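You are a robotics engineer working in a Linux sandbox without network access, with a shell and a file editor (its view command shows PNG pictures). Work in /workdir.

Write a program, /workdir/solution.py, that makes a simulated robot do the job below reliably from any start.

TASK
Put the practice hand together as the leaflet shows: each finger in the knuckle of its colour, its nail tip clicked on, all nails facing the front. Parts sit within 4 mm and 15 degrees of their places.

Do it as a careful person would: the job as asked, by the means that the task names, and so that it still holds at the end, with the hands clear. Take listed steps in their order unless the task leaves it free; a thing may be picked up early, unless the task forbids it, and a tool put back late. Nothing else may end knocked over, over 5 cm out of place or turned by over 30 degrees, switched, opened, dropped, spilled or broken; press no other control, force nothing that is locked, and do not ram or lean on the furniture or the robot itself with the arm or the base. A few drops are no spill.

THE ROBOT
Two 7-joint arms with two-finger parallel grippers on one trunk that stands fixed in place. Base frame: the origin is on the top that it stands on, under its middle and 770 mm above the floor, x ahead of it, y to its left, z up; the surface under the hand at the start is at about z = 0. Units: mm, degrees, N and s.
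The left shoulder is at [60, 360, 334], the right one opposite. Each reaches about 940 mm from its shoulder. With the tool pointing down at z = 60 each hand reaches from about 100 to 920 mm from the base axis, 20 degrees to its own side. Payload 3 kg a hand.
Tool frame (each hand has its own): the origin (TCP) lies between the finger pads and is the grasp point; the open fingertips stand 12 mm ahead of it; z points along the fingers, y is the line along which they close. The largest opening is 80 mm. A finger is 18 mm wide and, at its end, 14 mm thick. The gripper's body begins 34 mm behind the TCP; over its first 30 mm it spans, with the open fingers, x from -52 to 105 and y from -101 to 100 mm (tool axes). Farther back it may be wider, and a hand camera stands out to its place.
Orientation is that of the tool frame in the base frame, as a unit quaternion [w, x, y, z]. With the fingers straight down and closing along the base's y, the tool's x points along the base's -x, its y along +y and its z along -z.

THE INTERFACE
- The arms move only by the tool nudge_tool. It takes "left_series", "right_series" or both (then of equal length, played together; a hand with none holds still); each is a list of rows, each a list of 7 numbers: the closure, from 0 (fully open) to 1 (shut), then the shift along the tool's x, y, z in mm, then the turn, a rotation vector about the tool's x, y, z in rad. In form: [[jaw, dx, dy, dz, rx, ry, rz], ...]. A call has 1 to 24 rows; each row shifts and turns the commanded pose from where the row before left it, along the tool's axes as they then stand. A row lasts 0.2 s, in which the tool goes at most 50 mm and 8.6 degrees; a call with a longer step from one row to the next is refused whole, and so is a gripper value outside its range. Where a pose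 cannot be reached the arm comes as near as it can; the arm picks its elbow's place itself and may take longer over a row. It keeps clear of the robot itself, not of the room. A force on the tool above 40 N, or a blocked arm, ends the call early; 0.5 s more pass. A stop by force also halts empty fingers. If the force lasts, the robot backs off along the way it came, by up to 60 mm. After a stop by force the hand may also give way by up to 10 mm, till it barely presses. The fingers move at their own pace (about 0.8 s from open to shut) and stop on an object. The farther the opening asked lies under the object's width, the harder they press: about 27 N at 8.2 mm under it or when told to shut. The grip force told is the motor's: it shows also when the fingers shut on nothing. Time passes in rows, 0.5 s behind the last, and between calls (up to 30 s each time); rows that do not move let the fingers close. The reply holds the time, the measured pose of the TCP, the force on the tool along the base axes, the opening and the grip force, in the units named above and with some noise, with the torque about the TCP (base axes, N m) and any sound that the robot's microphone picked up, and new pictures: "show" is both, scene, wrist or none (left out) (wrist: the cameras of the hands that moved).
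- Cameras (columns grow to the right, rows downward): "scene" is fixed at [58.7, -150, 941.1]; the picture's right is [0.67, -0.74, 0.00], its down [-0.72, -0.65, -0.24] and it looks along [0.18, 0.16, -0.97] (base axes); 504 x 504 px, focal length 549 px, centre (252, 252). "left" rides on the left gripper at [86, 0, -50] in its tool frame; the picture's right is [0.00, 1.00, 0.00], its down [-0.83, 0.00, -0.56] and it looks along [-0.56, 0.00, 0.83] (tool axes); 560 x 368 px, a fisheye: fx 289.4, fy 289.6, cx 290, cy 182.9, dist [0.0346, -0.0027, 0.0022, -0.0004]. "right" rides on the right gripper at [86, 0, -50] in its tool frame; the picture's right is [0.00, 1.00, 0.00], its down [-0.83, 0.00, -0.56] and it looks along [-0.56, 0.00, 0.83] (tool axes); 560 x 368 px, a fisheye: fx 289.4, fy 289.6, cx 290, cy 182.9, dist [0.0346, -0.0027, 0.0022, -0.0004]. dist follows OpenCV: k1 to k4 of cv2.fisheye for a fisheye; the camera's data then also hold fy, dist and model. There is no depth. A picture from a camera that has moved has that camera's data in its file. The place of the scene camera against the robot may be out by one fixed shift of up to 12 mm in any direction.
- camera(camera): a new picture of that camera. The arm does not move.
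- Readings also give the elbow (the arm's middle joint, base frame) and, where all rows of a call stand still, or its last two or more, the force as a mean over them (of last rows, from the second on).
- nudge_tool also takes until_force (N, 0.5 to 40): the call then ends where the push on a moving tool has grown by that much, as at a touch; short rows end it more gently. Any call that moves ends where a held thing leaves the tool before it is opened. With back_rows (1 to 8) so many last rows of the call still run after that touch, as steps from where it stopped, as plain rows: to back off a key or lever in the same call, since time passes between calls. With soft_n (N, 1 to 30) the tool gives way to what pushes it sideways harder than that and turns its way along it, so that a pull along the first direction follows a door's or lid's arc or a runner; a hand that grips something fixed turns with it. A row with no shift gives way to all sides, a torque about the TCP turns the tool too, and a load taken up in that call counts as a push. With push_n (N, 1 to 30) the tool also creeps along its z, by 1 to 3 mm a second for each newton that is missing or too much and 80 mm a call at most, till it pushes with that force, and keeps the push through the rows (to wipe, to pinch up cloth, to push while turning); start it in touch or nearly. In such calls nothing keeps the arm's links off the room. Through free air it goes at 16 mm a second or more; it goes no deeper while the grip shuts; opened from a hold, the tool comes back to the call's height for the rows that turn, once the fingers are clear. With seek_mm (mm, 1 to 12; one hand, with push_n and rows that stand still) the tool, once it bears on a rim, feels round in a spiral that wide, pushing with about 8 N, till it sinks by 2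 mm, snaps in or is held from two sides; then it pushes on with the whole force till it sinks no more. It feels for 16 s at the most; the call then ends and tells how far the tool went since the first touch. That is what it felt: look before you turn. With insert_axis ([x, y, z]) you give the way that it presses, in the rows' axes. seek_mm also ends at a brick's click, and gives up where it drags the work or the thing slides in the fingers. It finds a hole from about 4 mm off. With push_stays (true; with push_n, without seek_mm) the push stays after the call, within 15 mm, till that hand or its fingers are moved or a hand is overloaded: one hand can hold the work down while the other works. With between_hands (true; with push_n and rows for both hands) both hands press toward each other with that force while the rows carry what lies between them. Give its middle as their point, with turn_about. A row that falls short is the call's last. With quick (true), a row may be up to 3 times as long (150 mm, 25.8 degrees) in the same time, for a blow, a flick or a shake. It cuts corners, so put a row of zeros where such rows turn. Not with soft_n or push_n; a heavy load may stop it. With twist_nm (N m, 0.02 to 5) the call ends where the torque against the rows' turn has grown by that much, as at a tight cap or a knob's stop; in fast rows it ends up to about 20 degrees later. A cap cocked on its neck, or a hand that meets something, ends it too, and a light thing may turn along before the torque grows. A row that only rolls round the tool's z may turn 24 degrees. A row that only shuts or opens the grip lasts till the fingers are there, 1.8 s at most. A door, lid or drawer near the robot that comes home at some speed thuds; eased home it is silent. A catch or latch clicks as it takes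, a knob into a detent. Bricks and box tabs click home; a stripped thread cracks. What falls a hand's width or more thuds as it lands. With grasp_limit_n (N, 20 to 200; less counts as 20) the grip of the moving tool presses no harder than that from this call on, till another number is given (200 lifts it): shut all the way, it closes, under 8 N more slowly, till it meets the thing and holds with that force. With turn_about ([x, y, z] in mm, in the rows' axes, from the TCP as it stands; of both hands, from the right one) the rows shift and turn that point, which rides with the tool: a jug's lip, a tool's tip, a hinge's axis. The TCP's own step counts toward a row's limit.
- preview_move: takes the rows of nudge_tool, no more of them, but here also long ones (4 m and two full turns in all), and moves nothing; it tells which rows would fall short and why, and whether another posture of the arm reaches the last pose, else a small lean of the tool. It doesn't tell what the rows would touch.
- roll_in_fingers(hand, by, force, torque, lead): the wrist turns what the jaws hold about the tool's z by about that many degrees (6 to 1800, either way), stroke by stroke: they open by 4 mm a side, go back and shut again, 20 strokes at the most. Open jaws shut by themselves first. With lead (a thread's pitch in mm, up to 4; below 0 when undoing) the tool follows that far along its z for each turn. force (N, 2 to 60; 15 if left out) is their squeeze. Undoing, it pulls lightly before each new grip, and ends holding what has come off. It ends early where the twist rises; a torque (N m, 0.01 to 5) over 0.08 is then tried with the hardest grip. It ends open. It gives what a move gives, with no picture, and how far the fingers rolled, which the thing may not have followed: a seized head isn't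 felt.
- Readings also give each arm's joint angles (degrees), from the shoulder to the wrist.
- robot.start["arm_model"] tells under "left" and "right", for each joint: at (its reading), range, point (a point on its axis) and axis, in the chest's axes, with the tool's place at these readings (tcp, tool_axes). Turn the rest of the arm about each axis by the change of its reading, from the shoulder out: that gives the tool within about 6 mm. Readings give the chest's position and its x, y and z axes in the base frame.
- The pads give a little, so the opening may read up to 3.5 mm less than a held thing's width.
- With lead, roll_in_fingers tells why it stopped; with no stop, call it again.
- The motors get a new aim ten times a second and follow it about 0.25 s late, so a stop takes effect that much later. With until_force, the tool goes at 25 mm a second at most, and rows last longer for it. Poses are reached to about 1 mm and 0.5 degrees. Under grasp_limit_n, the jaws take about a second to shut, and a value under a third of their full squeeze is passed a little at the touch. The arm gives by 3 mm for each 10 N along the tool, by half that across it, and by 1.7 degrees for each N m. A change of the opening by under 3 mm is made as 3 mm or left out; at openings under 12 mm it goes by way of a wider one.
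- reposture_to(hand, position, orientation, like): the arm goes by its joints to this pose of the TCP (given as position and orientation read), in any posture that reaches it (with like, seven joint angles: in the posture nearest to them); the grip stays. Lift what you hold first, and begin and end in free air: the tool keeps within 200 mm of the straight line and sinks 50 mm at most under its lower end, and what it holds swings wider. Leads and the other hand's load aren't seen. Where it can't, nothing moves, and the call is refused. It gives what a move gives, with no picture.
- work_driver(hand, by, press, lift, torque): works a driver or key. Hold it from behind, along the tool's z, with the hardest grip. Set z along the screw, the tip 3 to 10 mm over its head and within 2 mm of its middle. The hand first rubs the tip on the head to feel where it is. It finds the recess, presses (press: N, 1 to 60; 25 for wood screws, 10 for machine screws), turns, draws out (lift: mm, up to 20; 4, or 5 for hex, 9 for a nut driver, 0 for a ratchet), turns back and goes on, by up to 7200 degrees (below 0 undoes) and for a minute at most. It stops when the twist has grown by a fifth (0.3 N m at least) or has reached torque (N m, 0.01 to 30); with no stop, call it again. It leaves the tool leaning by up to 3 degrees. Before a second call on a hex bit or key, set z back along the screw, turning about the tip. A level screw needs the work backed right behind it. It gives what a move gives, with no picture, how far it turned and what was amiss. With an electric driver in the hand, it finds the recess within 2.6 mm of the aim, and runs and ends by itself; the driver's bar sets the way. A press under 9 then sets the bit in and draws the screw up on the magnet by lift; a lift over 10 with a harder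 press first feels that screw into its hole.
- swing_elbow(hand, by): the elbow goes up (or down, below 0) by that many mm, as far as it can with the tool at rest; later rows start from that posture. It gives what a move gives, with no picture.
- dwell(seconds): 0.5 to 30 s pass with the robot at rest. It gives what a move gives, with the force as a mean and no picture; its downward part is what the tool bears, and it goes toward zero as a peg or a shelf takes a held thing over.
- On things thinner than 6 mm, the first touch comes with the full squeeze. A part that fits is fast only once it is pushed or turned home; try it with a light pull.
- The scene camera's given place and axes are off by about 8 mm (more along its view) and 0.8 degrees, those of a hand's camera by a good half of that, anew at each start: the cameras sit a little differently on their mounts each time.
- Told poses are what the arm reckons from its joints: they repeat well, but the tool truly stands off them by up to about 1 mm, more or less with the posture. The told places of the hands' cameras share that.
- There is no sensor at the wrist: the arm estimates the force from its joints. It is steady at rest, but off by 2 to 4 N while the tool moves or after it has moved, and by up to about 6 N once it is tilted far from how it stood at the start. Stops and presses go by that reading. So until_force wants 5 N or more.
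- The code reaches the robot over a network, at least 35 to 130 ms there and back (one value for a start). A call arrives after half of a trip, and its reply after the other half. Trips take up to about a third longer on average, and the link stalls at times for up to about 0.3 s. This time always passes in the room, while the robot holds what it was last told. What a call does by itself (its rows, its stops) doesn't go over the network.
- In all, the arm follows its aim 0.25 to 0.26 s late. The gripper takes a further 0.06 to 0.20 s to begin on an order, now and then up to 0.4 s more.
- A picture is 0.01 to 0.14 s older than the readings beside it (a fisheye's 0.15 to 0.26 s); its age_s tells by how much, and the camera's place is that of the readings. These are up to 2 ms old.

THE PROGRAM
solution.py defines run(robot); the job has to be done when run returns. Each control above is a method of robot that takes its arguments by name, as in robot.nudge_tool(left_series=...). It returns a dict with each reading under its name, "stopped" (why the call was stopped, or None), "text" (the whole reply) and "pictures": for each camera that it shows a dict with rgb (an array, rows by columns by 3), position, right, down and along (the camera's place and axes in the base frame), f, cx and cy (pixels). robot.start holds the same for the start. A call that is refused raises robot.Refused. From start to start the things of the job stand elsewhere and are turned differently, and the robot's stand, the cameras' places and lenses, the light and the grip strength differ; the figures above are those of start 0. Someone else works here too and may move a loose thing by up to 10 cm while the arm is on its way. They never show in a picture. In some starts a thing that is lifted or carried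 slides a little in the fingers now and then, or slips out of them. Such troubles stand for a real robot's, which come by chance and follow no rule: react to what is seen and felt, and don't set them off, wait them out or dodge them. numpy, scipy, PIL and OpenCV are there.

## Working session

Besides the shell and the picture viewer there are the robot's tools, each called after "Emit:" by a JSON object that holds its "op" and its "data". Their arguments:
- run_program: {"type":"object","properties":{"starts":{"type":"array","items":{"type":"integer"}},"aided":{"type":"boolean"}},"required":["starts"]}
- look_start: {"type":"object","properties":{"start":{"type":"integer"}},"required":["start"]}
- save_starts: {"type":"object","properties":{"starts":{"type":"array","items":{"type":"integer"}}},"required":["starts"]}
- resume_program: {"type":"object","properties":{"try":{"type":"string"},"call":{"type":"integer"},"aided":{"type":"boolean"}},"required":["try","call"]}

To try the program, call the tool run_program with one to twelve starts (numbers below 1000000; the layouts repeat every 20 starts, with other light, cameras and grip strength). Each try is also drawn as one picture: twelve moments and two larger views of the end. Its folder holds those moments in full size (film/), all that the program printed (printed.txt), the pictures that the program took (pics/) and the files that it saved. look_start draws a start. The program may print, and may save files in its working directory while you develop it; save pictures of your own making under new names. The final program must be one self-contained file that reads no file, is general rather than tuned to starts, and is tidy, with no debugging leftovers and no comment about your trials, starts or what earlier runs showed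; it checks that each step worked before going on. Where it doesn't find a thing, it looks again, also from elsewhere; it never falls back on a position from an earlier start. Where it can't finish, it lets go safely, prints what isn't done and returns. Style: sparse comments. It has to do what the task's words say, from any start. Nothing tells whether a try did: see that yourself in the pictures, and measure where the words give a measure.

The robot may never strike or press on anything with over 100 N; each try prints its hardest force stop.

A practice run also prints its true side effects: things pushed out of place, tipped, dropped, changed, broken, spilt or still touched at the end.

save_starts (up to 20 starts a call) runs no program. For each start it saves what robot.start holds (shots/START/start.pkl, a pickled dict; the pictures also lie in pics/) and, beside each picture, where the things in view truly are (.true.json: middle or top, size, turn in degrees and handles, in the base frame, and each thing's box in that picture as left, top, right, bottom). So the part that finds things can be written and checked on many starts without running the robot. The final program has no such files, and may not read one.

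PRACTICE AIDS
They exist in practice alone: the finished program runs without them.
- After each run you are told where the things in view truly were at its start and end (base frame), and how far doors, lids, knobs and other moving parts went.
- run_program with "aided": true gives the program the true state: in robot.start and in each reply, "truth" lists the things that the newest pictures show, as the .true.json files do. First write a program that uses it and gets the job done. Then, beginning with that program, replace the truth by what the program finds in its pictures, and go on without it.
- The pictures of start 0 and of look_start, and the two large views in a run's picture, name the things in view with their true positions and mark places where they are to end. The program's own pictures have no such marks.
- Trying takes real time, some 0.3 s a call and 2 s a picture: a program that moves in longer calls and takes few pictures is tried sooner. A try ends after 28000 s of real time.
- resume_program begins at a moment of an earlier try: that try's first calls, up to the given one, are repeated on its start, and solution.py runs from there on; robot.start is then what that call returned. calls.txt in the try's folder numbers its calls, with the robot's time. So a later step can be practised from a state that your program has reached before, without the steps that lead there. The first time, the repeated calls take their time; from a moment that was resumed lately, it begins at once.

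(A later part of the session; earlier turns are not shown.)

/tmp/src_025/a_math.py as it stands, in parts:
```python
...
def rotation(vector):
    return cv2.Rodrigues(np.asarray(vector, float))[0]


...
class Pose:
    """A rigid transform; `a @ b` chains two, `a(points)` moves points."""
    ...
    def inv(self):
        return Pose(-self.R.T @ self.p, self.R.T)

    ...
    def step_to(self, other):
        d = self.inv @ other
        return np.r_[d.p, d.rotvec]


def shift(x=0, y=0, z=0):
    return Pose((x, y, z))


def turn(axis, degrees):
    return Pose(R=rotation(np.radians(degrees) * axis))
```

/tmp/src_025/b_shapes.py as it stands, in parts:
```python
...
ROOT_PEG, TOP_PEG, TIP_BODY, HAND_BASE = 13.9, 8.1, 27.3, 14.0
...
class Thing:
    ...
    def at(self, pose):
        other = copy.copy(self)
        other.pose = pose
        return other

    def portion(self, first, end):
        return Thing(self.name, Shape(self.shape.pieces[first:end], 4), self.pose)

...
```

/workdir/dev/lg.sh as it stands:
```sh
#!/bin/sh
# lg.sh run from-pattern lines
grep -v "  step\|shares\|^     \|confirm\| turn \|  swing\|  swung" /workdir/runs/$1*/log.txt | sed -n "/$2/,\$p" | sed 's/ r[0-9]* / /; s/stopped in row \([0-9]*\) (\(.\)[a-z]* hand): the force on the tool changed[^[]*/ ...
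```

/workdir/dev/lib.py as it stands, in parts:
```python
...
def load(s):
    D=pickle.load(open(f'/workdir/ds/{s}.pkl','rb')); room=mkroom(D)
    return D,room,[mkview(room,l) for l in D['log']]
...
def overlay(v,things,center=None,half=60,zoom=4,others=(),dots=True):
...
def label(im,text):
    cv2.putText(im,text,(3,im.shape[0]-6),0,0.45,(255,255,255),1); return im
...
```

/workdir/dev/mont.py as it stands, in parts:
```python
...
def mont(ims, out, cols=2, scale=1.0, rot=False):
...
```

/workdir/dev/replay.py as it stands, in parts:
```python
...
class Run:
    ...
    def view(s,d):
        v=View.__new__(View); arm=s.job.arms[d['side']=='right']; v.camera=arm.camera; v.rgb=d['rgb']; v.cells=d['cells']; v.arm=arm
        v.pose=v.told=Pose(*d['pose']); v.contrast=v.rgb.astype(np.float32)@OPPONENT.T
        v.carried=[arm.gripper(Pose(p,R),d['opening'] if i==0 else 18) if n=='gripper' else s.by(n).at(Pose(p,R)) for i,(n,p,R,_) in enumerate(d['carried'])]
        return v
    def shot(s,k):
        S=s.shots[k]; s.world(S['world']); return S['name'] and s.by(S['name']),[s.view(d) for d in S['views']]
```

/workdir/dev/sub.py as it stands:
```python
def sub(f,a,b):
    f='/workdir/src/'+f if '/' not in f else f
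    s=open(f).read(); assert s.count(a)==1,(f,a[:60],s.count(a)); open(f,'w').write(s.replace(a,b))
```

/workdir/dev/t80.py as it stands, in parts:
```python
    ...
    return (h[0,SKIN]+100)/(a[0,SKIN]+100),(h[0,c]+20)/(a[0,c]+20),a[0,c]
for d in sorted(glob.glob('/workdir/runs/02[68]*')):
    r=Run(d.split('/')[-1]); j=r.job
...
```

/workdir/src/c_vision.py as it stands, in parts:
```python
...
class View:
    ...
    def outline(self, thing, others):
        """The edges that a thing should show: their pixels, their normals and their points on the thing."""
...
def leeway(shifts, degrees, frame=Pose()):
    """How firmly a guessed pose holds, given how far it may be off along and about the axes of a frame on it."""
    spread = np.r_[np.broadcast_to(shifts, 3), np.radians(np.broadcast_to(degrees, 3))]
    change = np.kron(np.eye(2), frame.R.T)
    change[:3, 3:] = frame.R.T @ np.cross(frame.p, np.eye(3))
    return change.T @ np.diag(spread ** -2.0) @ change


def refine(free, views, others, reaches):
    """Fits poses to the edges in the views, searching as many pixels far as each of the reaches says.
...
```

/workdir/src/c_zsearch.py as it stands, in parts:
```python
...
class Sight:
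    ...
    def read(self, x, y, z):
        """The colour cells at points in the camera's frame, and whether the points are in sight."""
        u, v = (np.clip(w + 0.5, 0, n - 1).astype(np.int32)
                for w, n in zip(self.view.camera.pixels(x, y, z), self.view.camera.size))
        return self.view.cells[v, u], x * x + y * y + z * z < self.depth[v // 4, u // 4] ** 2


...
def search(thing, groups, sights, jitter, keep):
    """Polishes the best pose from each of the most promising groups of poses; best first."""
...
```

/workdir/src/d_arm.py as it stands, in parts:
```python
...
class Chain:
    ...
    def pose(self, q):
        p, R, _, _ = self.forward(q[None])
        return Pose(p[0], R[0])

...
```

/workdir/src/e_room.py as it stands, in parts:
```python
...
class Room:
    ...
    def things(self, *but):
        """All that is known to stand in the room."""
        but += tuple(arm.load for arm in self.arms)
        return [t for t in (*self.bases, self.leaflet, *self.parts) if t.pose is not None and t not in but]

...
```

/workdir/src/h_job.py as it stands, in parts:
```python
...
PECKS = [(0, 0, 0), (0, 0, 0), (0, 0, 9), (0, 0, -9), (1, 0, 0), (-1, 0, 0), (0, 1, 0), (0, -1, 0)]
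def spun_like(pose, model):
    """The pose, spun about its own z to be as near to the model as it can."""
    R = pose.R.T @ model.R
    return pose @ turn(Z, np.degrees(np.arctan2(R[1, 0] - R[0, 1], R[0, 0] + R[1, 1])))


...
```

View /workdir/v/a.png

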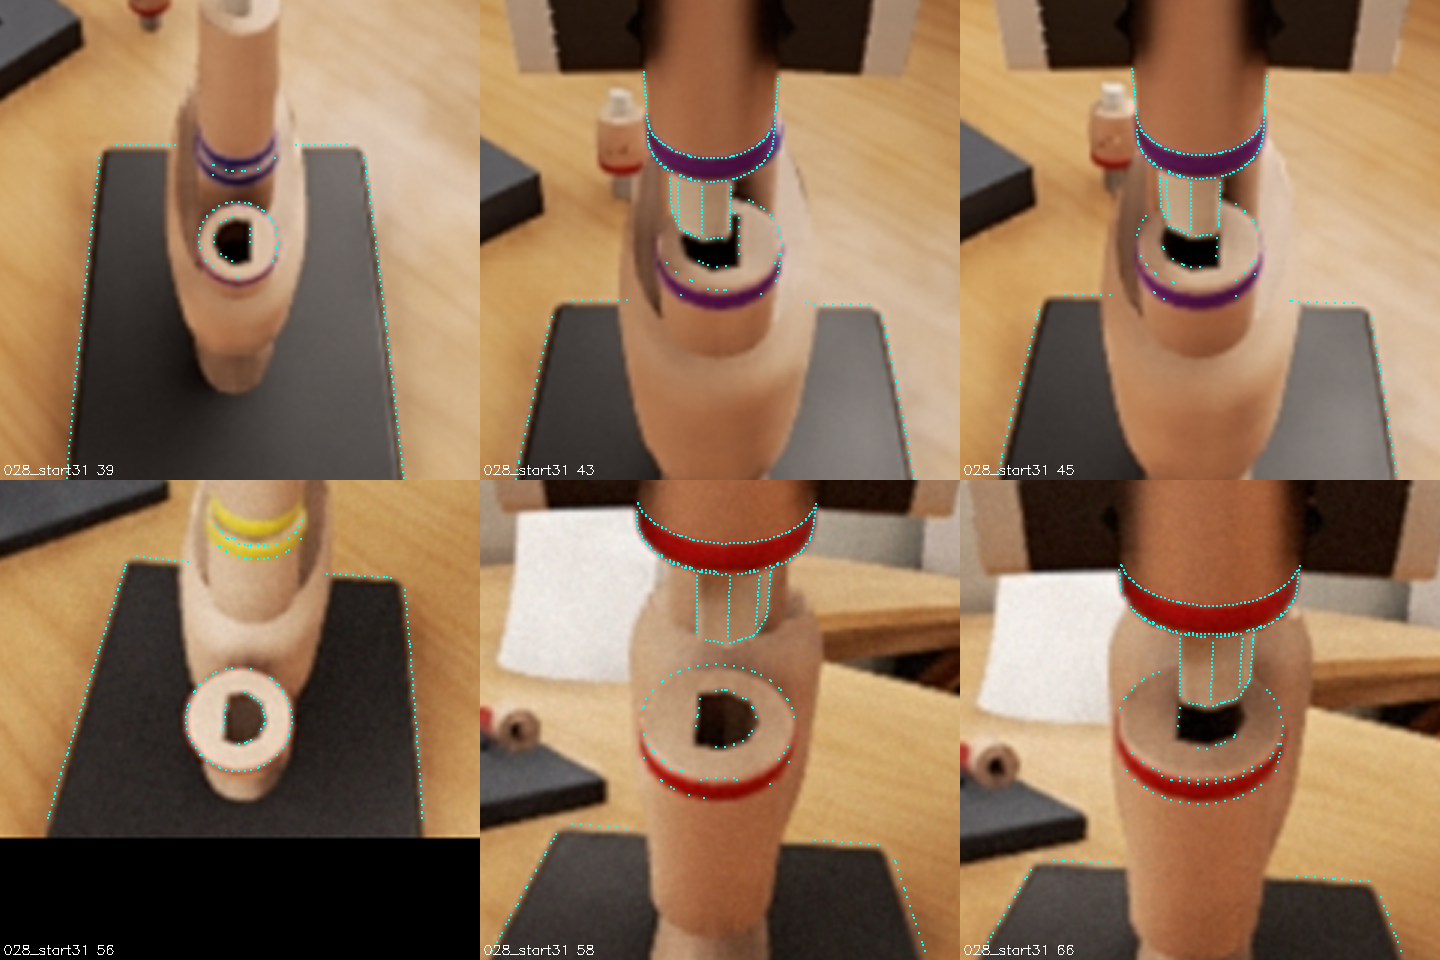

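```bash
cd /workdir/dev && cat > t82.py <<'EOF'
from replay import *
import re
rows=[]
for d in sorted(glob.glob('/workdir/runs/02[68]*')):
    r=Run(d.split('/')[-1]); j=r.job
    L=open(d+'/log.txt').read().split('\n'); ks=[]; peck=0
    for l in L:
        m=re.search(r' base#(\d+) practice hand',l)
        if m: ks.append(int(m[1]))
        if ' seated#' in l or 'trouble#' in l: ks=[]; peck=0
        m=re.search(r' down (\S+) \[(.*?)\] \[.*\] (\w+)',l)
        if m and ks:
            short=float(m[1]); dev=np.array(m[2].split(),float)
            views=[r.shot(k)[1][-1] for k in ks[-3:]]; r.shot(ks[-1])
            arm=views[-1].arm; p=arm.load
            if not p.is_tip and (short>11 or m[3]=='True'):
                i=j.fingers.index(p); seat=j.hand.pose@p.seat
                kn=j.hand.portion(3+3*i,6+3*i); rest=[j.hand.portion(0,3)]+j.things(j.hand)
                out=[]
                for vs,zs in ((views,0.02),(views,0.5),(views[-1:],0.02)):
                    kn.pose=j.hand.pose
                    met=refine({kn:leeway((1,1,zs),0.02,p.seat)},vs,rest,(3,2,1.5))
                    out.append(np.r_[seat.inv((kn.pose@p.seat).p),met])
                x,y,spin=PECKS[peck]
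                tool=seat@shift(x,y)@turn(Z,spin)@arm.hold.inv
                act=tool@Pose(dev[:3],rotation(np.radians(dev[3:]))).inv
                foot=seat.inv((act@arm.hold)((0,0,-ROOT_PEG)))
                rows.append((d[-11:],p.name[:6],peck,m[3]=='True',short,foot,out))
                print(d[-11:],p.name[:6],peck,m[3][0],'%.1f'%short,foot[:2],*out,flush=True) if m[3]=='False' or peck else None
            peck+= short>11 or p.is_tip and short>6; ks=[]
pickle.dump(rows,open('/tmp/rows.pkl','wb'))
EOF
python3 t82.py
```

```text
026_start23 little 0 F 12.5 [0.02 0.09] [ 0.35 -0.03  0.    0.81] [ 0.37 -0.03  0.04  0.81] [ 0.52 -0.07 -0.    0.77]
026_start23 little 1 F 13.4 [-0.24  0.78] [ 0.36  0.1  -0.    0.74] [ 0.34  0.1  -0.04  0.75] [ 0.36  0.1  -0.    0.74]
026_start23 little 2 T 0.3 [-0.04  0.11] [ 0.23 -0.02 -0.    0.7 ] [ 0.22 -0.02 -0.01  0.7 ] [ 0.23 -0.02 -0.    0.7 ]
026_start24 middle 0 F 12.0 [-0.56 -0.26] [ 0.09 -0.    0.    0.86] [ 0.14 -0.01  0.09  0.86] [-0.08 -0.07  0.    0.83]
026_start24 middle 1 T -0.0 [-0.31 -0.3 ] [-0.   -0.06  0.    0.8 ] [ 0.03 -0.06  0.04  0.8 ] [-0.   -0.06  0.    0.8 ]
026_start24 little 0 F 12.4 [-0.2  -0.02] [ 0.44 -0.45 -0.    0.75] [ 0.41 -0.46 -0.05  0.75] [ 0.4  -0.5  -0.    0.75]
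026_start24 little 1 T 0.2 [-0.06 -0.12] [ 0.58  0.35 -0.    0.69] [ 0.52  0.36 -0.08  0.69] [ 0.58  0.35 -0.    0.69]
026_start35 ring f 0 F 13.3 [-0.49  0.9 ] [ 0.21 -0.01  0.    0.85] [ 0.25 -0.01  0.07  0.85] [ 0.25 -0.02  0.    0.8 ]
026_start35 ring f 1 T 0.6 [0.28 0.02] [ 0.19 -0.08  0.    0.81] [ 0.19 -0.08  0.01  0.81] [ 0.19 -0.08  0.    0.81]
026_start35 little 0 F 13.1 [-0.1   0.25] [ 0.55 -0.15  0.    0.81] [ 0.6  -0.11  0.09  0.81] [ 0.34 -0.2  -0.    0.79]
026_start35 little 1 T 0.4 [ 0.09 -0.28] [ 0.47 -0.15 -0.    0.76] [ 0.46 -0.16 -0.02  0.76] [ 0.47 -0.15 -0.    0.76]
028_start27 ring f 0 F 11.8 [-0.08  0.24] [ 0.23 -0.08  0.    0.84] [ 0.26 -0.08  0.06  0.84] [ 0.32 -0.19 -0.    0.85]
028_start27 little 0 F 13.2 [-0.44  0.34] [ 0.36 -0.2  -0.    0.81] [ 0.3  -0.2  -0.09  0.81] [ 0.37 -0.32 -0.    0.74]
028_start27 little 1 T 0.5 [ 0.47 -0.29] [ 0.44  0.02 -0.    0.74] [ 0.39  0.01 -0.06  0.74] [ 0.44  0.02 -0.    0.74]
028_start28 middle 0 F 13.4 [-0.79  0.26] [ 0.09 -0.08  0.    0.81] [ 0.2  -0.12  0.19  0.81] [ 0.06 -0.05  0.    0.8 ]
028_start28 middle 1 F 13.4 [-0.39  0.57] [ 0.04 -0.09  0.    0.8 ] [ 0.08 -0.12  0.07  0.8 ] [ 0.04 -0.09  0.    0.8 ]
028_start28 middle 2 F 13.9 [-0.55  0.5 ] [ 0.01 -0.05  0.    0.81] [ 0.05 -0.06  0.09  0.82] [ 0.01 -0.05  0.    0.81]
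028_start28 middle 3 F 13.2 [-0.42 -0.26] [0.05 0.08 0.   0.8 ] [0.08 0.07 0.05 0.79] [0.05 0.08 0.   0.8 ]
028_start28 middle 4 F 13.5 [ 0.8 -0.1] [-0.1  -0.21  0.    0.79] [-0.05 -0.22  0.09  0.79] [-0.1  -0.21  0.    0.79]
028_start28 middle 5 F 13.9 [-1.11 -0.06] [-0.02 -0.09  0.    0.79] [ 0.02 -0.1   0.05  0.79] [-0.02 -0.09  0.    0.79]
028_start28 middle 6 F 14.0 [-0.79  1.06] [-0.06 -0.15  0.    0.78] [-0.01 -0.17  0.09  0.79] [-0.06 -0.15  0.    0.78]
028_start28 middle 7 T 1.1 [-0.36 -0.39] [-0.02 -0.09  0.    0.81] [-0.01 -0.1   0.05  0.81] [-0.02 -0.09  0.    0.81]
028_start28 ring f 0 F 13.8 [-0.17  0.47] [ 0.43 -0.13  0.    0.77] [ 0.46 -0.12  0.06  0.77] [ 0.19 -0.17  0.    0.76]
028_start28 ring f 1 F 13.3 [-0.01  0.38] [ 0.41  0.05 -0.    0.74] [ 0.4   0.06 -0.02  0.74] [ 0.41  0.05 -0.    0.74]
028_start28 ring f 2 F 14.5 [0.2  0.53] [ 0.28 -0.01  0.    0.73] [ 0.31 -0.01  0.04  0.74] [ 0.28 -0.01  0.    0.73]
028_start28 ring f 3 F 13.3 [-0.2   0.04] [ 0.39 -0.09 -0.    0.69] [ 0.36 -0.09 -0.05  0.69] [ 0.39 -0.09 -0.    0.69]
028_start28 ring f 4 F 13.8 [0.81 0.43] [ 0.27 -0.13  0.    0.75] [ 0.28 -0.13  0.02  0.75] [ 0.27 -0.13  0.    0.75]
028_start28 ring f 5 F 14.1 [-0.63  0.13] [ 0.47 -0.09 -0.    0.71] [ 0.45 -0.09 -0.04  0.71] [ 0.47 -0.09 -0.    0.71]
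028_start28 ring f 6 F 14.0 [-0.2   1.06] [0.3  0.06 0.   0.73] [0.31 0.06 0.02 0.72] [0.3  0.06 0.   0.73]
028_start28 ring f 7 T 0.9 [ 0.3  -0.55] [ 0.45 -0.05 -0.    0.75] [ 0.44 -0.05 -0.02  0.74] [ 0.45 -0.05 -0.    0.75]
028_start28 little 0 F 13.4 [ 0.24 -0.05] [ 0.37 -0.18  0.    0.76] [ 0.41 -0.19  0.07  0.76] [ 0.35 -0.23 -0.    0.67]
028_start28 little 1 T 0.5 [0.23 0.01] [ 0.31 -0.01 -0.    0.65] [ 0.27 -0.   -0.04  0.65] [ 0.31 -0.01 -0.    0.65]
028_start29 middle 0 F 13.8 [-0.03 -0.04] [ 0.06 -0.13 -0.    0.83] [-0.04 -0.07 -0.2   0.84] [-0.06 -0.13  0.    0.84]
028_start29 middle 1 F 13.7 [ 0.62 -0.17] [ 0.08 -0.12  0.    0.82] [ 0.09 -0.13  0.02  0.82] [ 0.08 -0.12  0.    0.82]
028_start29 middle 2 F 13.2 [-0.53 -0.43] [ 0.07 -0.1   0.    0.81] [ 0.09 -0.11  0.04  0.81] [ 0.07 -0.1   0.    0.81]
028_start29 middle 3 F 13.6 [-0.04 -0.66] [-0.04 -0.05  0.    0.82] [-0.03 -0.06  0.04  0.82] [-0.04 -0.05  0.    0.82]
028_start29 middle 4 F 13.8 [ 1.13 -0.19] [-0.03 -0.14  0.    0.82] [-0.01 -0.15  0.05  0.82] [-0.03 -0.14  0.    0.82]
028_start29 middle 5 F 13.7 [-1.07  0.14] [-0.01 -0.11  0.    0.83] [ 0.   -0.11  0.02  0.83] [-0.01 -0.11  0.    0.83]
028_start29 middle 6 F 14.3 [0.36 1.49] [ 0.06 -0.08  0.    0.81] [ 0.08 -0.08  0.04  0.81] [ 0.06 -0.08  0.    0.81]
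028_start29 middle 7 F 13.1 [-0.29 -1.08] [ 0.07 -0.15 -0.    0.82] [ 0.06 -0.14 -0.01  0.82] [ 0.07 -0.15 -0.    0.82]
028_start29 middle 0 F 13.6 [ 0.12 -0.01] [ 0.06 -0.03  0.    0.86] [ 0.07 -0.03  0.01  0.86] [ 0.23  0.02 -0.    0.84]
028_start29 middle 1 F 13.6 [0.15 0.18] [ 0.02 -0.07  0.    0.81] [ 0.03 -0.08  0.02  0.81] [ 0.02 -0.07  0.    0.81]
028_start29 middle 2 F 13.0 [-0.19 -0.02] [0.04 0.01 0.   0.82] [ 0.06 -0.    0.02  0.83] [0.04 0.01 0.   0.82]
028_start29 middle 3 F 13.7 [0.16 0.04] [0.11 0.08 0.   0.81] [0.11 0.08 0.01 0.81] [0.11 0.08 0.   0.81]
028_start29 middle 4 F 13.5 [1.28 0.05] [ 0.03 -0.04  0.    0.83] [ 0.04 -0.04  0.01  0.84] [ 0.03 -0.04  0.    0.83]
028_start29 middle 5 F 13.2 [-1.14 -0.02] [ 0.13 -0.01  0.    0.79] [ 0.15 -0.02  0.03  0.79] [ 0.13 -0.01  0.    0.79]
028_start29 middle 6 F 13.6 [-0.17  0.51] [0.1  0.04 0.   0.82] [0.1  0.04 0.   0.82] [0.1  0.04 0.   0.82]
028_start29 middle 7 F 12.4 [-0.33 -1.04] [ 0.05  0.01 -0.    0.81] [ 0.05  0.01 -0.    0.81] [ 0.05  0.01 -0.    0.81]Traceback (most recent call last):
  File "/workdir/dev/t82.py", line 24, in <module>
    x,y,spin=PECKS[peck]
             ~~~~~^^^^^^
IndexError: list index out of range
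```

```bash
cd /workdir/dev && sh lg.sh 028_start29 'survey#0' 32 130; sh lg.sh 028_start28 'survey#0' 14 130; grep " turn middle" ../runs/028_start2[89]/log.txt | cut -c1-100
```

```text
c69 t112 survey#0 
c69 t112 fetch middle finger right 0.00 True
c76 t133 fit#1 middle finger 0.86 [ 0.39 -0.12 -0.47 0.16 0.01 3.05]
c80 t139 grip -1.10 [-0.14 -0.49 -0.04] [ 0. -1.7 0.1]
c84 t143 load#2 middle finger 0.64 [-0.05 0.18 0.01 -0.56 -0.15 0.96]
c87 t146 load#3 middle finger 0.63 [-0.02 -0.11 0.39 -0.15 0.26 30.9 ]
c87 t146 base#4 practice hand 0.85 [ 0.44 0.25 -0. 0. -0. 0.02]
c90 t149 load#5 middle finger 0.66 [-0.1 0.2 -0.01 -0.55 -0.22 39.03]
c90 t149 base#6 practice hand 0.81 [ 0. -0.2 -0. 0. -0. 0.01]
c93 t151 load#7 middle finger 0.66 [-0.14 0.18 0.01 -0.38 -0.22 38.71]
c93 t151 base#8 practice hand 0.80 [-0.08 -0.02 -0. 0. 0. -0.01]
c97 t155 down 13.75 [ 0.26 0.04 13.75 0.22 -0.27 -0.05] [-0.8 -1.5 0. ] False
c100 t157 load#9 middle finger 0.69 [-0.14 0.18 0.02 -0.33 -0.19 36.95]
c100 t157 base#10 practice hand 0.80 [-0.17 -0.31 -0. 0. 0. -0.03]
c104 t161 down 13.66 [-0.64 0.33 13.67 0.2 0.07 -0.04] [-1.1 -2.4 1.5] False
c107 t163 load#11 middle finger 0.67 [-0.18 0.24 0.07 -0.44 -0.12 39.7 ]
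c107 t163 base#12 practice hand 0.83 [ 0.09 0.16 -0. -0. 0. 0.01]
c111 t167 down 13.22 [ 0.24 -0.65 13.21 0.1 0.03 -0.34] [ 0.4 -0.5 0.1] False
c114 t169 load#13 middle finger 0.72 [-0.21 0.18 0.04 -0.34 -0.18 37.48]
c114 t169 base#14 practice hand 0.85 [-0.12 0.13 -0. 0. -0. 0.04]
c118 t173 down 13.58 [-0.48 -0.53 13.58 0.05 0.06 0.25] [-0.9 -3.2 1. ] False
c121 t175 load#15 middle finger 0.74 [-0.28 0.31 0.08 -0.49 -0.17 40.33]
c121 t175 base#16 practice hand 0.81 [-0.04 -0.05 0. -0. -0. -0.05]
c125 t179 down 13.82 [-0.14 -0.21 13.82 -0.03 -0.05 0.02] [ 0.2 -0.8 -1.5] False
c128 t181 load#17 middle finger 0.73 [-0.24 0.27 0.03 -0.38 -0.17 39.49]
c128 t181 base#18 practice hand 0.83 [ 0.08 -0.1 0. -0. 0. -0.05]
c132 t185 down 13.67 [ 0.12 -0.03 13.67 0.01 0.06 -0.26] [ 0.6 -2.3 -0.2] False
c135 t187 load#19 middle finger 0.72 [-0.19 0.24 0.01 -0.25 -0.1 38.77]
c135 t187 base#20 practice hand 0.84 [ 0.06 0.15 -0. 0. 0. 0.05]
c139 t191 down 14.26 [ 0.12 0.72 14.26 0.2 -0.06 -0.02] [-1.2 -1. 2.5] False
c142 t193 load#21 middle finger 0.70 [-0.18 0.24 0.02 -0.21 -0.08 39. ]
c142 t193 base#22 practice hand 0.82 [ 0.13 -0.11 -0. 0. 0. -0.03]
c79 t143 survey#0 
c79 t143 fetch middle finger right 0.00 True
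c92 t169 fit#1 middle finger 0.80 [ 0.81 0.19 -0.05 0.04 0.2 2.41]
c96 t175 grip -1.00 [-0.16 0.35 0.07] [-0.4 1.1 2.3]
c100 t179 load#2 middle finger 0.74 [ 0.05 0.05 0.05 -0.46 -0.21 -0.39]
c103 t183 load#3 middle finger 0.73 [ 0.08 0.06 -0.24 -0.32 -0.17 20.38]
c103 t183 base#4 practice hand 0.81 [ 0.02 -0.05 -0. 0. -0. -0. ]
c106 t185 load#5 middle finger 0.69 [-0.03 0.13 -0.08 -0.1 -0.18 21.3 ]
c106 t185 base#6 practice hand 0.79 [ 0.18 -0. -0. 0. -0. 0.04]
c109 t188 load#7 middle finger 0.67 [ 0.04 0.13 -0.22 -0.07 -0.2 20.74]
c109 t188 base#8 practice hand 0.79 [ 0.07 0.01 -0. -0. -0. 0.03]
c113 t192 down 13.40 [ 0.84 0.1 13.41 0.18 -0.09 -0.31] [ 1. -0.1 0.5] False
c116 t194 load#9 middle finger 0.67 [ 0. 0.09 -0.05 -0.1 -0.07 20.9 ]
c116 t194 base#10 practice hand 0.81 [-0.09 -0.22 -0. -0. -0. 0.03]
../runs/028_start28/log.txt:c69 t117 r107 turn middle finger 0.14 62.84
../runs/028_start28/log.txt:c79 t143 r130 turn middle finger 0.15 71.08
../runs/028_start28/log.txt:c92 t169 r147 turn middle finger 0.35 1.97
../runs/028_start29/log.txt:c69 t112 r85 turn middle finger 0.35 39.83
../runs/028_start29/log.txt:c76 t133 r99 turn middle finger 0.43 3.10
../runs/028_start29/log.txt:c303 t420 r354 turn middle finger 0.19 34.05
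../runs/028_start29/log.txt:c313 t439 r367 turn middle finger 0.23 1.26
```

```bash
cd /workdir/dev && cat > t83.py <<'EOF'
from replay import *
ims=[]
for n,ks in (('028_start29',(2,3,7,13)),('028_start28',(2,3,7,13))):
    r=Run(n); j=r.job; row=[[],[]]
    for k in ks:
        p,views=r.shot(k); v=views[-1]; c=p.pose((0,0,-4))
        row[0].append(label(overlay(v,[],c,26,6),'%s %d'%(n,k))); row[1].append(overlay(v,[p],c,26,6))
    ims+=row[0]+row[1]
mont(ims,'/workdir/v/a.png',4)
EOF
python3 t83.py
```

```text
(no output)
```

View /workdir/v/a.png

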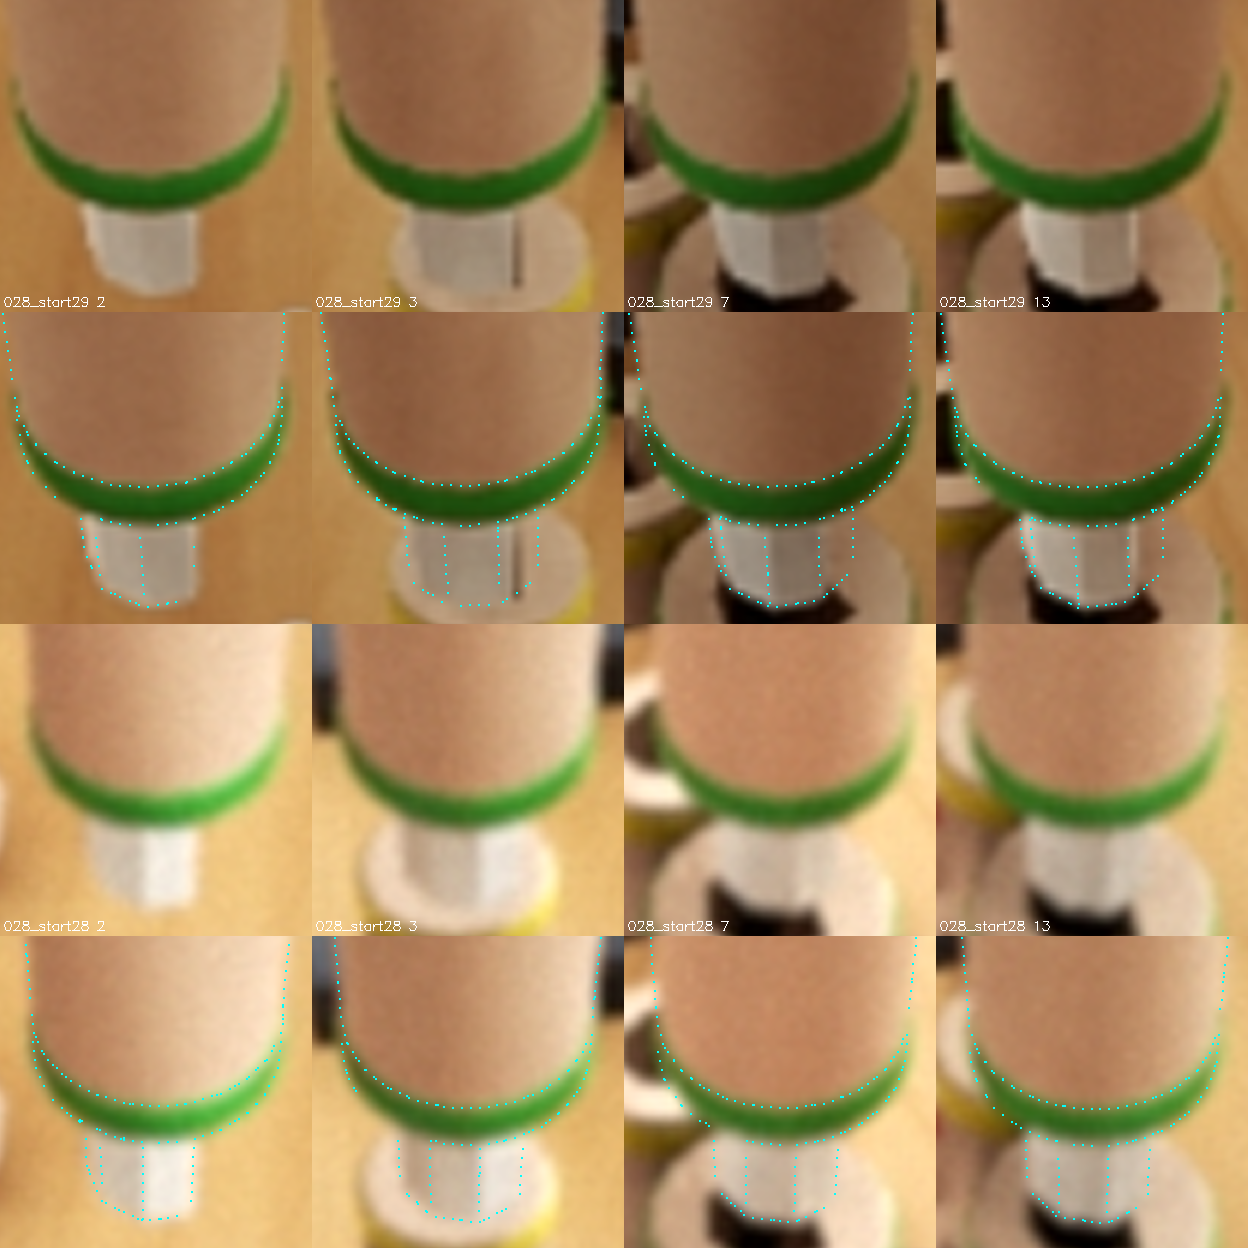

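```bash
cd /workdir/dev && cat > t83.py <<'EOF'
from replay import *
ims=[]
for n,ks in (('028_start29',(2,3,7,13)),('028_start28',(2,3,7,13))):
    r=Run(n); j=r.job; row=[[],[]]
    for k in ks:
        p,views=r.shot(k); v=views[-1]; c=p.pose((0,0,p.length))
        row[0].append(label(overlay(v,[],c,39,4),'%s %d'%(n,k))); row[1].append(overlay(v,[p],c,39,4))
    ims+=row[0]+row[1]
mont(ims,'/workdir/v/a.png',4)
EOF
python3 t83.py
```

```text
(no output)
```

View /workdir/v/a.png

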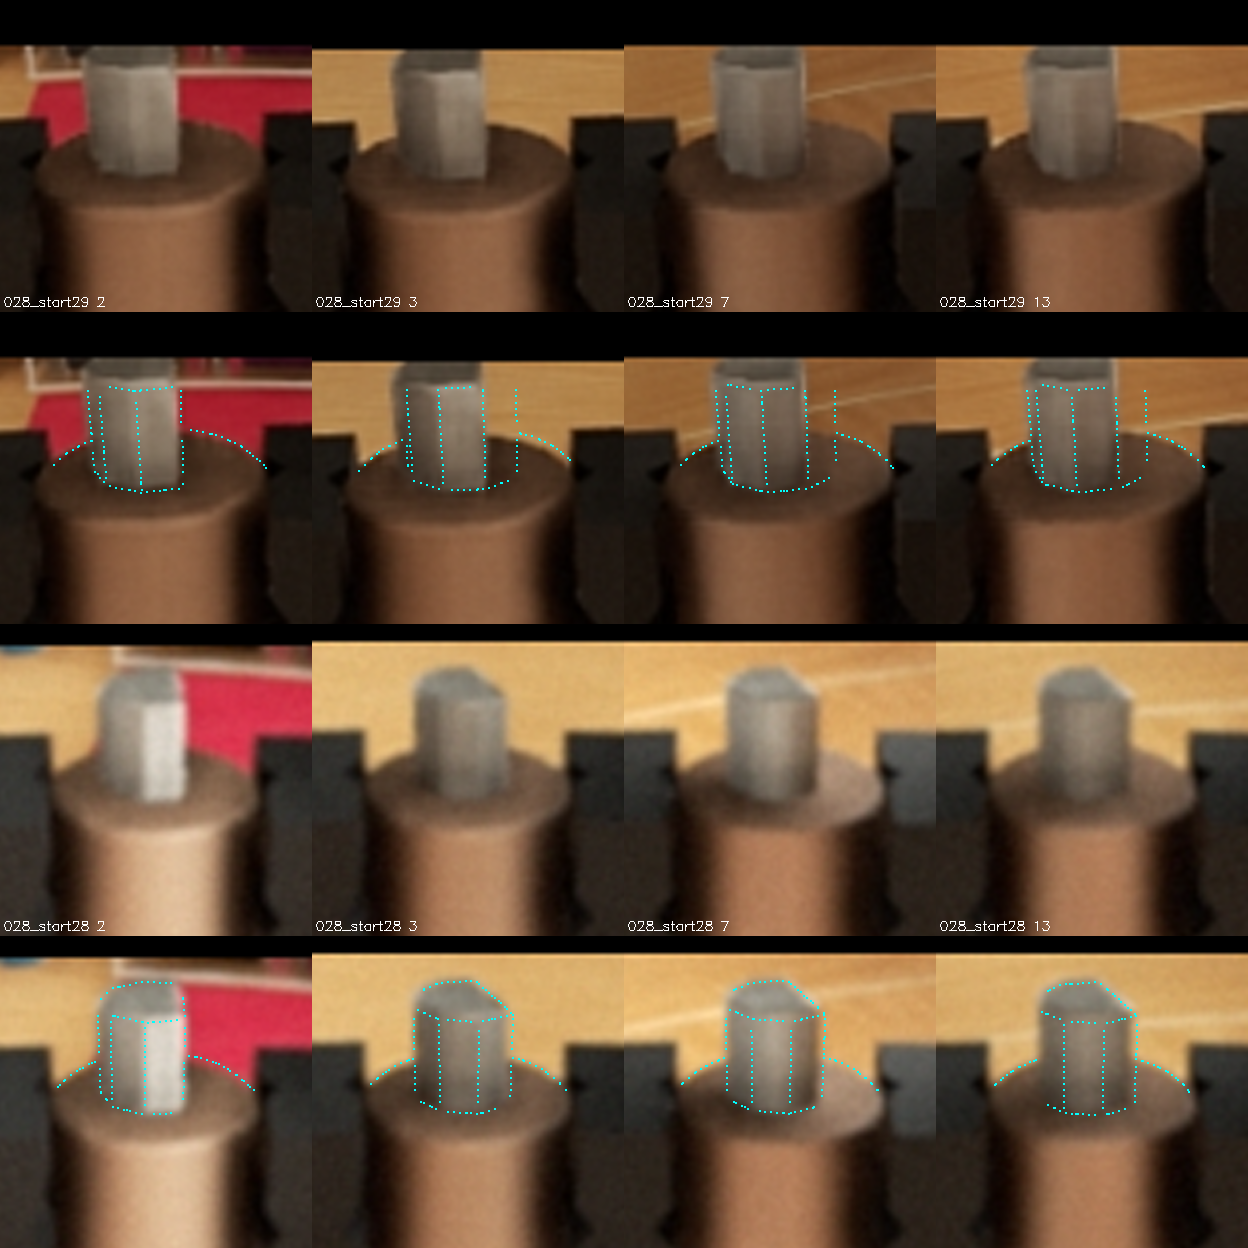

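```bash
cd /workdir/dev
cat > t84.py <<'EOF'
from replay import *
def contrast(pegs,pose,views,others):
    outlines = [(view, view.outline(pegs.at(pose), others)) for view in views]
    slopes = [view.slopes(o.pixels, o.normals, 1)[:, 1:4].max(1) for view, o in outlines if o]
    return np.log(8 + np.concatenate(slopes)).mean() if slopes else 0
out=[]
for d in sorted(glob.glob('/workdir/runs/02[68]*'))[int(sys.argv[1])::2]:
    r=Run(d.split('/')[-1]); j=r.job; last=None
    for k,S in enumerate(r.shots):
        if S['tag']=='fit': last=None
        if S['tag']!='load' or 'tip' in S['name']: continue
        p,views=r.shot(k); v=views[0]; arm=v.arm
        if last is None: last=arm.first_hold; seq=[]; out.append((d[-11:],p.name,seq))
        old=np.degrees(last.step_to(v.pose.inv@p.pose)[5])
        base=spun_like(p.pose,v.pose@last)
        pegs=p.portion(2,4); others=j.things()+[p.portion(0,2)]
        sc=[contrast(pegs,base@turn(Z,a),views,others) for a in range(-60,61,4)]
        seq.append((k,old,np.array(sc)))
pickle.dump(out,open('/tmp/spin%s.pkl'%sys.argv[1],'wb'))
EOF
(python3 t84.py 0 & python3 t84.py 1; wait); cat > t85.py <<'EOF'
import pickle,numpy as np
A=np.arange(-60,61,4); n=0
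for o in pickle.load(open('/tmp/spin0.pkl','rb'))+pickle.load(open('/tmp/spin1.pkl','rb')):
    seq=o[2]; n+=len(seq)
    new=[A[s.argmax()] for k,old,s in seq]
    if max(abs(a-x[1]) for a,x in zip(new,seq))>5 or max(abs(x[1]) for x in seq)>8:
        print(o[0],o[1][:6],seq[0][0],' '.join('%.0f/%d'%(x[1],a) for a,x in zip(new,seq)))
print(n)
EOF
python3 t85.py
```

```text
026_start21 middle 2 -2/-8 -3/-8 -4/-4 -3/-4
026_start21 ring f 11 -0/0 2/-8 2/-8 -3/-8
026_start21 little 29 0/-4 2/-8 2/36 -7/-8
026_start21 thumb  38 20/60
026_start21 thumb  41 -1/4 -3/0 2/4 -5/4
026_start23 middle 2 -0/-8 -0/-8 -0/-8 -2/-8
026_start23 ring f 11 3/4 4/4 4/-8 4/-12
026_start23 little 29 1/-12 -0/0 1/0 0/-12 0/-12 -0/-8
026_start25 middle 2 -2/-4 -3/-8 -2/-8 -2/-4
026_start25 little 29 2/-4 -1/-4 -2/-4 -2/-4
028_start25 middle 2 -3/-4 -1/-8 0/-8 -1/-4
028_start25 ring f 11 -0/-4 -1/-8 -2/-8 -1/-8
028_start25 little 29 -1/-4 -2/-8 -2/-4 -2/-4
028_start25 thumb  42 2/-44
028_start28 middle 2 -0/-4 20/20 21/20 21/20 21/20 21/20 22/20 19/20 22/20 20/20 22/16
028_start28 ring f 25 0/-4 3/-4 14/12 16/16 16/16 9/16 15/12 13/12 16/12 16/12 15/12
028_start28 little 58 -0/-4 0/0 0/-8 2/-8 -2/-8
028_start28 thumb  70 3/-12
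028_start30 middle 2 5/-4 3/4 3/4 4/4 3/4
028_start30 thumb  41 -2/4 -1/0 0/0 -0/0
028_start32 ring f 13 -1/-4 -2/-8 -1/-4 -2/-8
028_start32 thumb  74 9/60
028_start34 middle 2 -1/-8 -2/-8 -2/-4 -2/-4
028_start34 little 29 2/-4 -0/-4 1/-4 0/-4 0/-4
028_start37 little 29 1/-4 -6/-8 -4/-4 -1/-4
026_start22 thumb  40 2/4 -7/4 0/0 5/8
026_start24 middle 2 0/-4 0/-4 1/-4 1/-8 1/-4
026_start24 ring f 13 -2/-8 -18/-20 -19/-16 -20/-20
026_start24 thumb  42 21/36
026_start26 middle 2 -3/-8 -1/-4 -0/-8 -1/-4
026_start26 ring f 11 -2/-4 3/-4 4/-4 4/-4
026_start26 index  20 -0/4 -3/0 -3/4 -2/4
026_start26 little 29 1/-4 1/-4 2/-4 2/-4
026_start26 thumb  38 1/40
026_start35 ring f 11 0/-4 1/-8 1/-4 2/-8 1/-4
026_start35 little 31 -31/-28 -32/-32 -33/-32 -32/-32 -33/-32
026_start35 thumb  42 20/16 20/24 21/20 21/20
028_start27 middle 2 0/0 1/-4 1/4 1/-4
028_start27 ring f 11 0/-4 21/20 20/16 20/16
028_start27 little 29 1/-4 2/-4 -1/32 -3/-4 -0/-8
028_start27 thumb  40 1/48 4/8 5/4 4/4
028_start29 middle 2 1/-4 31/-8 39/-4 39/0 37/0 40/0 38/0 41/0 40/0 39/-4 39/-4 17/-20 20/-20 20/-20 18/-20 20/-20 15/-24 19/-20 18/-20 20/-20 20/-20
028_start29 ring f 55 -1/-4 -0/-4 0/0 2/-4
028_start31 ring f 13 2/0 3/-8 2/-8 0/-4 1/0
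028_start31 little 37 1/-4 -1/-8 -0/-4 -2/-4 -2/-8 -0/-4 -0/-4 -1/-8
028_start33 middle 2 -2/0 2/-52 7/-52 3/4
028_start33 ring f 11 -1/-4 -1/-8 -1/-8 -2/-4
028_start36 middle 2 -1/-8 -4/-8 -3/-8 -2/-8 -3/-4 -3/-4 -2/-8 -2/-4
028_start36 ring f 19 -3/-8 -32/-32 -32/-28 -32/-28 -32/-28
028_start36 index  30 21/24 24/24 23/20 22/20 21/20
028_start36 little 41 1/-4 3/0 1/-4 2/4
028_start38 index  20 3/4 0/0 -0/0 -0/0 -1/0 -2/-4 3/44 0/0
461
```

```bash
cd /workdir/dev && cat > t84.py <<'EOF'
from replay import *
def scores(pegs,views,others):
    o=views[0].outline(pegs,others)
    if not o: return 0,0,0
    s=views[0].slopes(o.pixels,o.normals,1)[:,2]
    return np.log(8+s).mean(), np.log(8+s).sum()/100-2.8*len(s)/100, np.mean(s>14)
out=[]
for d in sorted(glob.glob('/workdir/runs/02[68]*'))[int(sys.argv[1])::2]:
    r=Run(d.split('/')[-1]); j=r.job; last=None
    for k,S in enumerate(r.shots):
        if S['tag']=='fit': last=None
        if S['tag']!='load' or 'tip' in S['name']: continue
        p,views=r.shot(k); v=views[0]; arm=v.arm
        if arm.hold.R[2,2]>-0.9: continue
        if last is None: last=arm.first_hold; seq=[]; out.append((d[-11:],p.name,seq))
        old=np.degrees(last.step_to(v.pose.inv@p.pose)[5])
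        base=spun_like(p.pose,v.pose@last)
        pegs=p.portion(2,4); others=j.things()+[p.portion(0,2)]; c=[]
        for a in range(-42,43,14):
            pegs.pose=base@turn(Z,a)
            met=refine({pegs:leeway(0.3,(0.1,0.1,10))},views,others,(2,2,1.5))
            c.append((np.degrees(base.step_to(pegs.pose)[5]),met,*scores(pegs,views,others)))
        seq.append((k,old,np.array(c)))
pickle.dump(out,open('/tmp/spin%s.pkl'%sys.argv[1],'wb'))
EOF
(python3 t84.py 0 & python3 t84.py 1; wait); cat > t85.py <<'EOF'
import pickle,numpy as np
O=pickle.load(open('/tmp/spin0.pkl','rb'))+pickle.load(open('/tmp/spin1.pkl','rb'))
for col,name in ((1,'met'),(2,'mean'),(3,'sum'),(4,'share')):
    margins=[];err=[]
    for o in O:
        for k,old,c in o[2]:
            true=old
            if o[0]=='028_start29' and o[1][:3]=='mid' and k>2 and old>10: true=old-39.5
            good=np.abs(c[:,0]-true)<8
            if not good.any(): margins.append((-9,o[0],k,round(true),0)); continue
            b=np.where(good,-9,c[:,col]).argmax(); g=np.where(good,c[:,col],-9).argmax()
            margins.append((round(c[g,col]-c[b,col],3),o[0],k,round(true),round(c[b,0]))); err.append(c[g,0]-true)
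    margins.sort(); m=np.array([x[0] for x in margins])
    print(name,len(m),'neg',(m<0).sum(),'median %.2f'%np.median(m),'err sd %.1f'%np.std(err)); print('   ',[tuple(map(lambda z: z if isinstance(z,(str,int)) else float(z),x)) for x in margins[:9]])
EOF
python3 t85.py
```

```text
met 454 neg 21 median 0.12 err sd 1.4
    [(-0.126, '026_start21', 34, -7, 3), (-0.095, '028_start28', 73, -3, 31), (-0.074, '028_start38', 31, 3, 42), (-0.072, '028_start29', 35, -25, -17), (-0.069, '028_start28', 34, 9, -19), (-0.047, '028_start28', 42, 16, -19), (-0.047, '028_start28', 77, -5, 31), (-0.046, '026_start24', 45, 4, -7), (-0.045, '028_start28', 21, 22, -18)]
mean 454 neg 12 median 0.20 err sd 1.6
    [(-0.156, '028_start38', 31, 3, 42), (-0.142, '026_start21', 34, -7, 3), (-0.102, '026_start21', 32, 2, 33), (-0.08, '028_start28', 73, -3, 31), (-0.059, '026_start21', 12, 2, -7), (-0.04, '028_start27', 32, -1, 40), (-0.039, '028_start27', 40, 1, 48), (-0.036, '028_start28', 34, 9, 18), (-0.035, '026_start23', 29, 1, -9)]
sum 454 neg 161 median 0.08 err sd 2.0
    [(-0.698, '028_start27', 32, -1, 40), (-0.663, '026_start21', 32, 2, 43), (-0.539, '028_start28', 61, 0, 38), (-0.528, '026_start24', 34, 1, 41), (-0.522, '028_start37', 32, -4, 39), (-0.468, '028_start38', 40, 2, 42), (-0.425, '026_start23', 20, -1, -42), (-0.422, '028_start36', 44, 1, 40), (-0.421, '028_start32', 55, 2, -37)]
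share 454 neg 27 median 0.09 err sd 1.8
    [(-0.151, '028_start28', 34, 9, 18), (-0.122, '026_start23', 29, 1, -9), (-0.107, '026_start21', 12, 2, -7), (-0.095, '028_start38', 31, 3, 42), (-0.072, '026_start21', 34, -7, 4), (-0.059, '026_start23', 5, 0, -11), (-0.058, '026_start23', 3, 0, -9), (-0.056, '028_start38', 7, 0, -8), (-0.05, '026_start24', 45, 4, -7)]
```

```bash
cd /workdir/dev && cat > t85.py <<'EOF'
import pickle,numpy as np
O=pickle.load(open('/tmp/spin0.pkl','rb'))+pickle.load(open('/tmp/spin1.pkl','rb'))
for w,P,Q in ((0,0.1,0.002),(0,0.1,0.004),(0,0.15,0.002),(0,0,0.006),(1,0.1,0.004),(1,0.15,0.004),(1,0.2,0.004),(1,0,0.008)):
    bad=[]
    for o in O:
        state=0
        for i,(k,old,c) in enumerate(o[2]):
            true=old
            if o[0]=='028_start29' and o[1][:3]=='mid' and k>2 and old>10: true=old-39.5
            d=np.abs(c[:,0]-state); b=(c[:,2]+w*c[:,1]-P*np.minimum(d/10,1)**2-Q*d).argmax()
            state=c[b,0] if d[b]>8 else (state+c[b,0])/2
            if abs(state-true)>6: bad.append('%s:%d(%d) %.0f/%.0f'%(o[0][2::4]+o[0][-2:],k,i,true,state))
    print(w,P,Q,len(bad),bad[:14])
EOF
python3 t85.py
```

```text
0 0.1 0.002 5 ['6a121:34(3) -7/2', '8a828:34(5) 9/17', '6a222:41(1) -7/1', '8a929:80(4) 3/-3', '8a838:31(6) 3/-13']
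0 0.1 0.004 6 ['6a121:34(3) -7/2', '8a828:34(5) 9/17', '6a222:41(1) -7/1', '8a929:35(16) -25/-17', '8a929:80(4) 3/-3', '8a838:31(6) 3/-13']
0 0.15 0.002 6 ['6a121:34(3) -7/2', '8a828:28(2) 14/5', '8a828:30(3) 16/6', '6a222:41(1) -7/1', '8a929:35(16) -25/-17', '8a929:80(4) 3/-3']
0 0 0.006 9 ['6a121:34(3) -7/2', '8a828:34(5) 9/17', '6a222:41(1) -7/1', '8a929:80(4) 3/-3', '8a636:20(1) -32/8', '8a636:22(2) -32/8', '8a636:24(3) -32/7', '8a636:26(4) -32/7', '8a838:31(6) 3/-13']
1 0.1 0.004 6 ['6a121:34(3) -7/2', '8a828:34(5) 9/17', '6a222:41(1) -7/1', '8a929:35(16) -25/-18', '8a929:80(4) 3/-3', '8a838:31(6) 3/-13']
1 0.15 0.004 5 ['6a121:34(3) -7/2', '8a828:34(5) 9/17', '6a222:41(1) -7/1', '8a929:35(16) -25/-17', '8a929:80(4) 3/-3']
1 0.2 0.004 5 ['6a121:34(3) -7/2', '8a828:34(5) 9/17', '6a222:41(1) -7/1', '8a929:35(16) -25/-17', '8a929:80(4) 3/-3']
1 0 0.008 8 ['6a121:34(3) -7/2', '8a828:34(5) 9/17', '8a828:73(1) -3/-11', '6a222:41(1) -7/1', '6a424:45(0) 4/-4', '8a929:35(16) -25/-17', '8a929:80(4) 3/-3', '8a838:31(6) 3/-13']
```

```bash
cd /workdir/dev && cat > t86.py <<'EOF'
from replay import *
def contrast(pegs,views,others):
    outlines = [(view, view.outline(pegs, others)) for view in views]
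    slopes = [view.slopes(o.pixels, o.normals, 1)[:, 2] for view, o in outlines if o]
    return np.log(8 + np.concatenate(slopes)).mean() if slopes else 0
out=[]
for d in sorted(glob.glob('/workdir/runs/02[68]*'))[int(sys.argv[1])::2]:
    r=Run(d.split('/')[-1]); j=r.job
    for k,S in enumerate(r.shots):
        if S['tag']!='fit' or 'tip' in S['name']: continue
        p,views=r.shot(k); t=time.time()
        pegs=p.portion(2,4); others=j.things(p)+[p.portion(0,2)]; c=[]
        for a in range(7,360,20):
            pegs.pose=p.pose@turn(Z,a)
            met=refine({pegs:leeway(0.3,(0.1,0.1,10))},views,others,(2,2,1.5))
            c.append((np.degrees(p.pose.step_to(pegs.pose)[5]),met,contrast(pegs,views,others)))
        out.append((d[-11:],k,p.name,'held' if any(a.load for a in j.arms) else 'st' if p.standing else 'lying',np.array(c),time.time()-t))
pickle.dump(out,open('/tmp/turn%s.pkl'%sys.argv[1],'wb'))
EOF
(python3 t86.py 0 & python3 t86.py 1; wait); cat > t87.py <<'EOF'
import pickle,numpy as np
O=pickle.load(open('/tmp/turn0.pkl','rb'))+pickle.load(open('/tmp/turn1.pkl','rb'))
print(len(O),np.mean([o[5] for o in O]))
for w in (0,1):
    M=[]
    for o in O:
        c=o[4]; s=c[:,2]+w*c[:,1]; good=np.abs(c[:,0])<15
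        g=np.where(good,s,-9).argmax(); b=np.where(good,-9,s).argmax()
        M.append((round(float(s[g]-s[b]),2),o[0],o[1],o[2][:5],o[3],round(c[g,0]),round(c[b,0])))
    M.sort(); print(w,np.median([m[0] for m in M]),np.std([m[5] for m in M])); [print('  ',*m) for m in M[:10]]
EOF
python3 t87.py
```

```text
113 0.632356004377382
0 0.25 3.858711524889186
   -0.26 028_start32 73 thumb lying 11 91
   -0.23 026_start21 37 thumb lying 18 100
   -0.17 026_start26 37 thumb lying 0 81
   -0.15 028_start30 1 middl st 2 -56
   -0.14 026_start24 41 thumb lying -3 -161
   -0.14 028_start33 1 middl st 7 -58
   -0.1 026_start22 37 thumb lying 0 43
   -0.02 028_start27 39 thumb st 1 49
   -0.01 026_start25 1 middl st 2 -118
   -0.01 028_start25 41 thumb lying 1 -38
1 0.43 3.159031743572009
   -0.49 028_start32 73 thumb lying 11 91
   -0.35 026_start21 37 thumb lying 18 100
   -0.29 026_start26 37 thumb lying 0 81
   -0.18 026_start24 41 thumb lying -3 -164
   -0.18 028_start33 1 middl st 7 -58
   -0.12 026_start22 37 thumb lying 0 43
   -0.08 028_start30 1 middl st 2 -56
   -0.07 028_start25 41 thumb lying 1 -38
   0.02 028_start27 39 thumb st 1 49
   0.04 026_start26 39 thumb held 3 22
```

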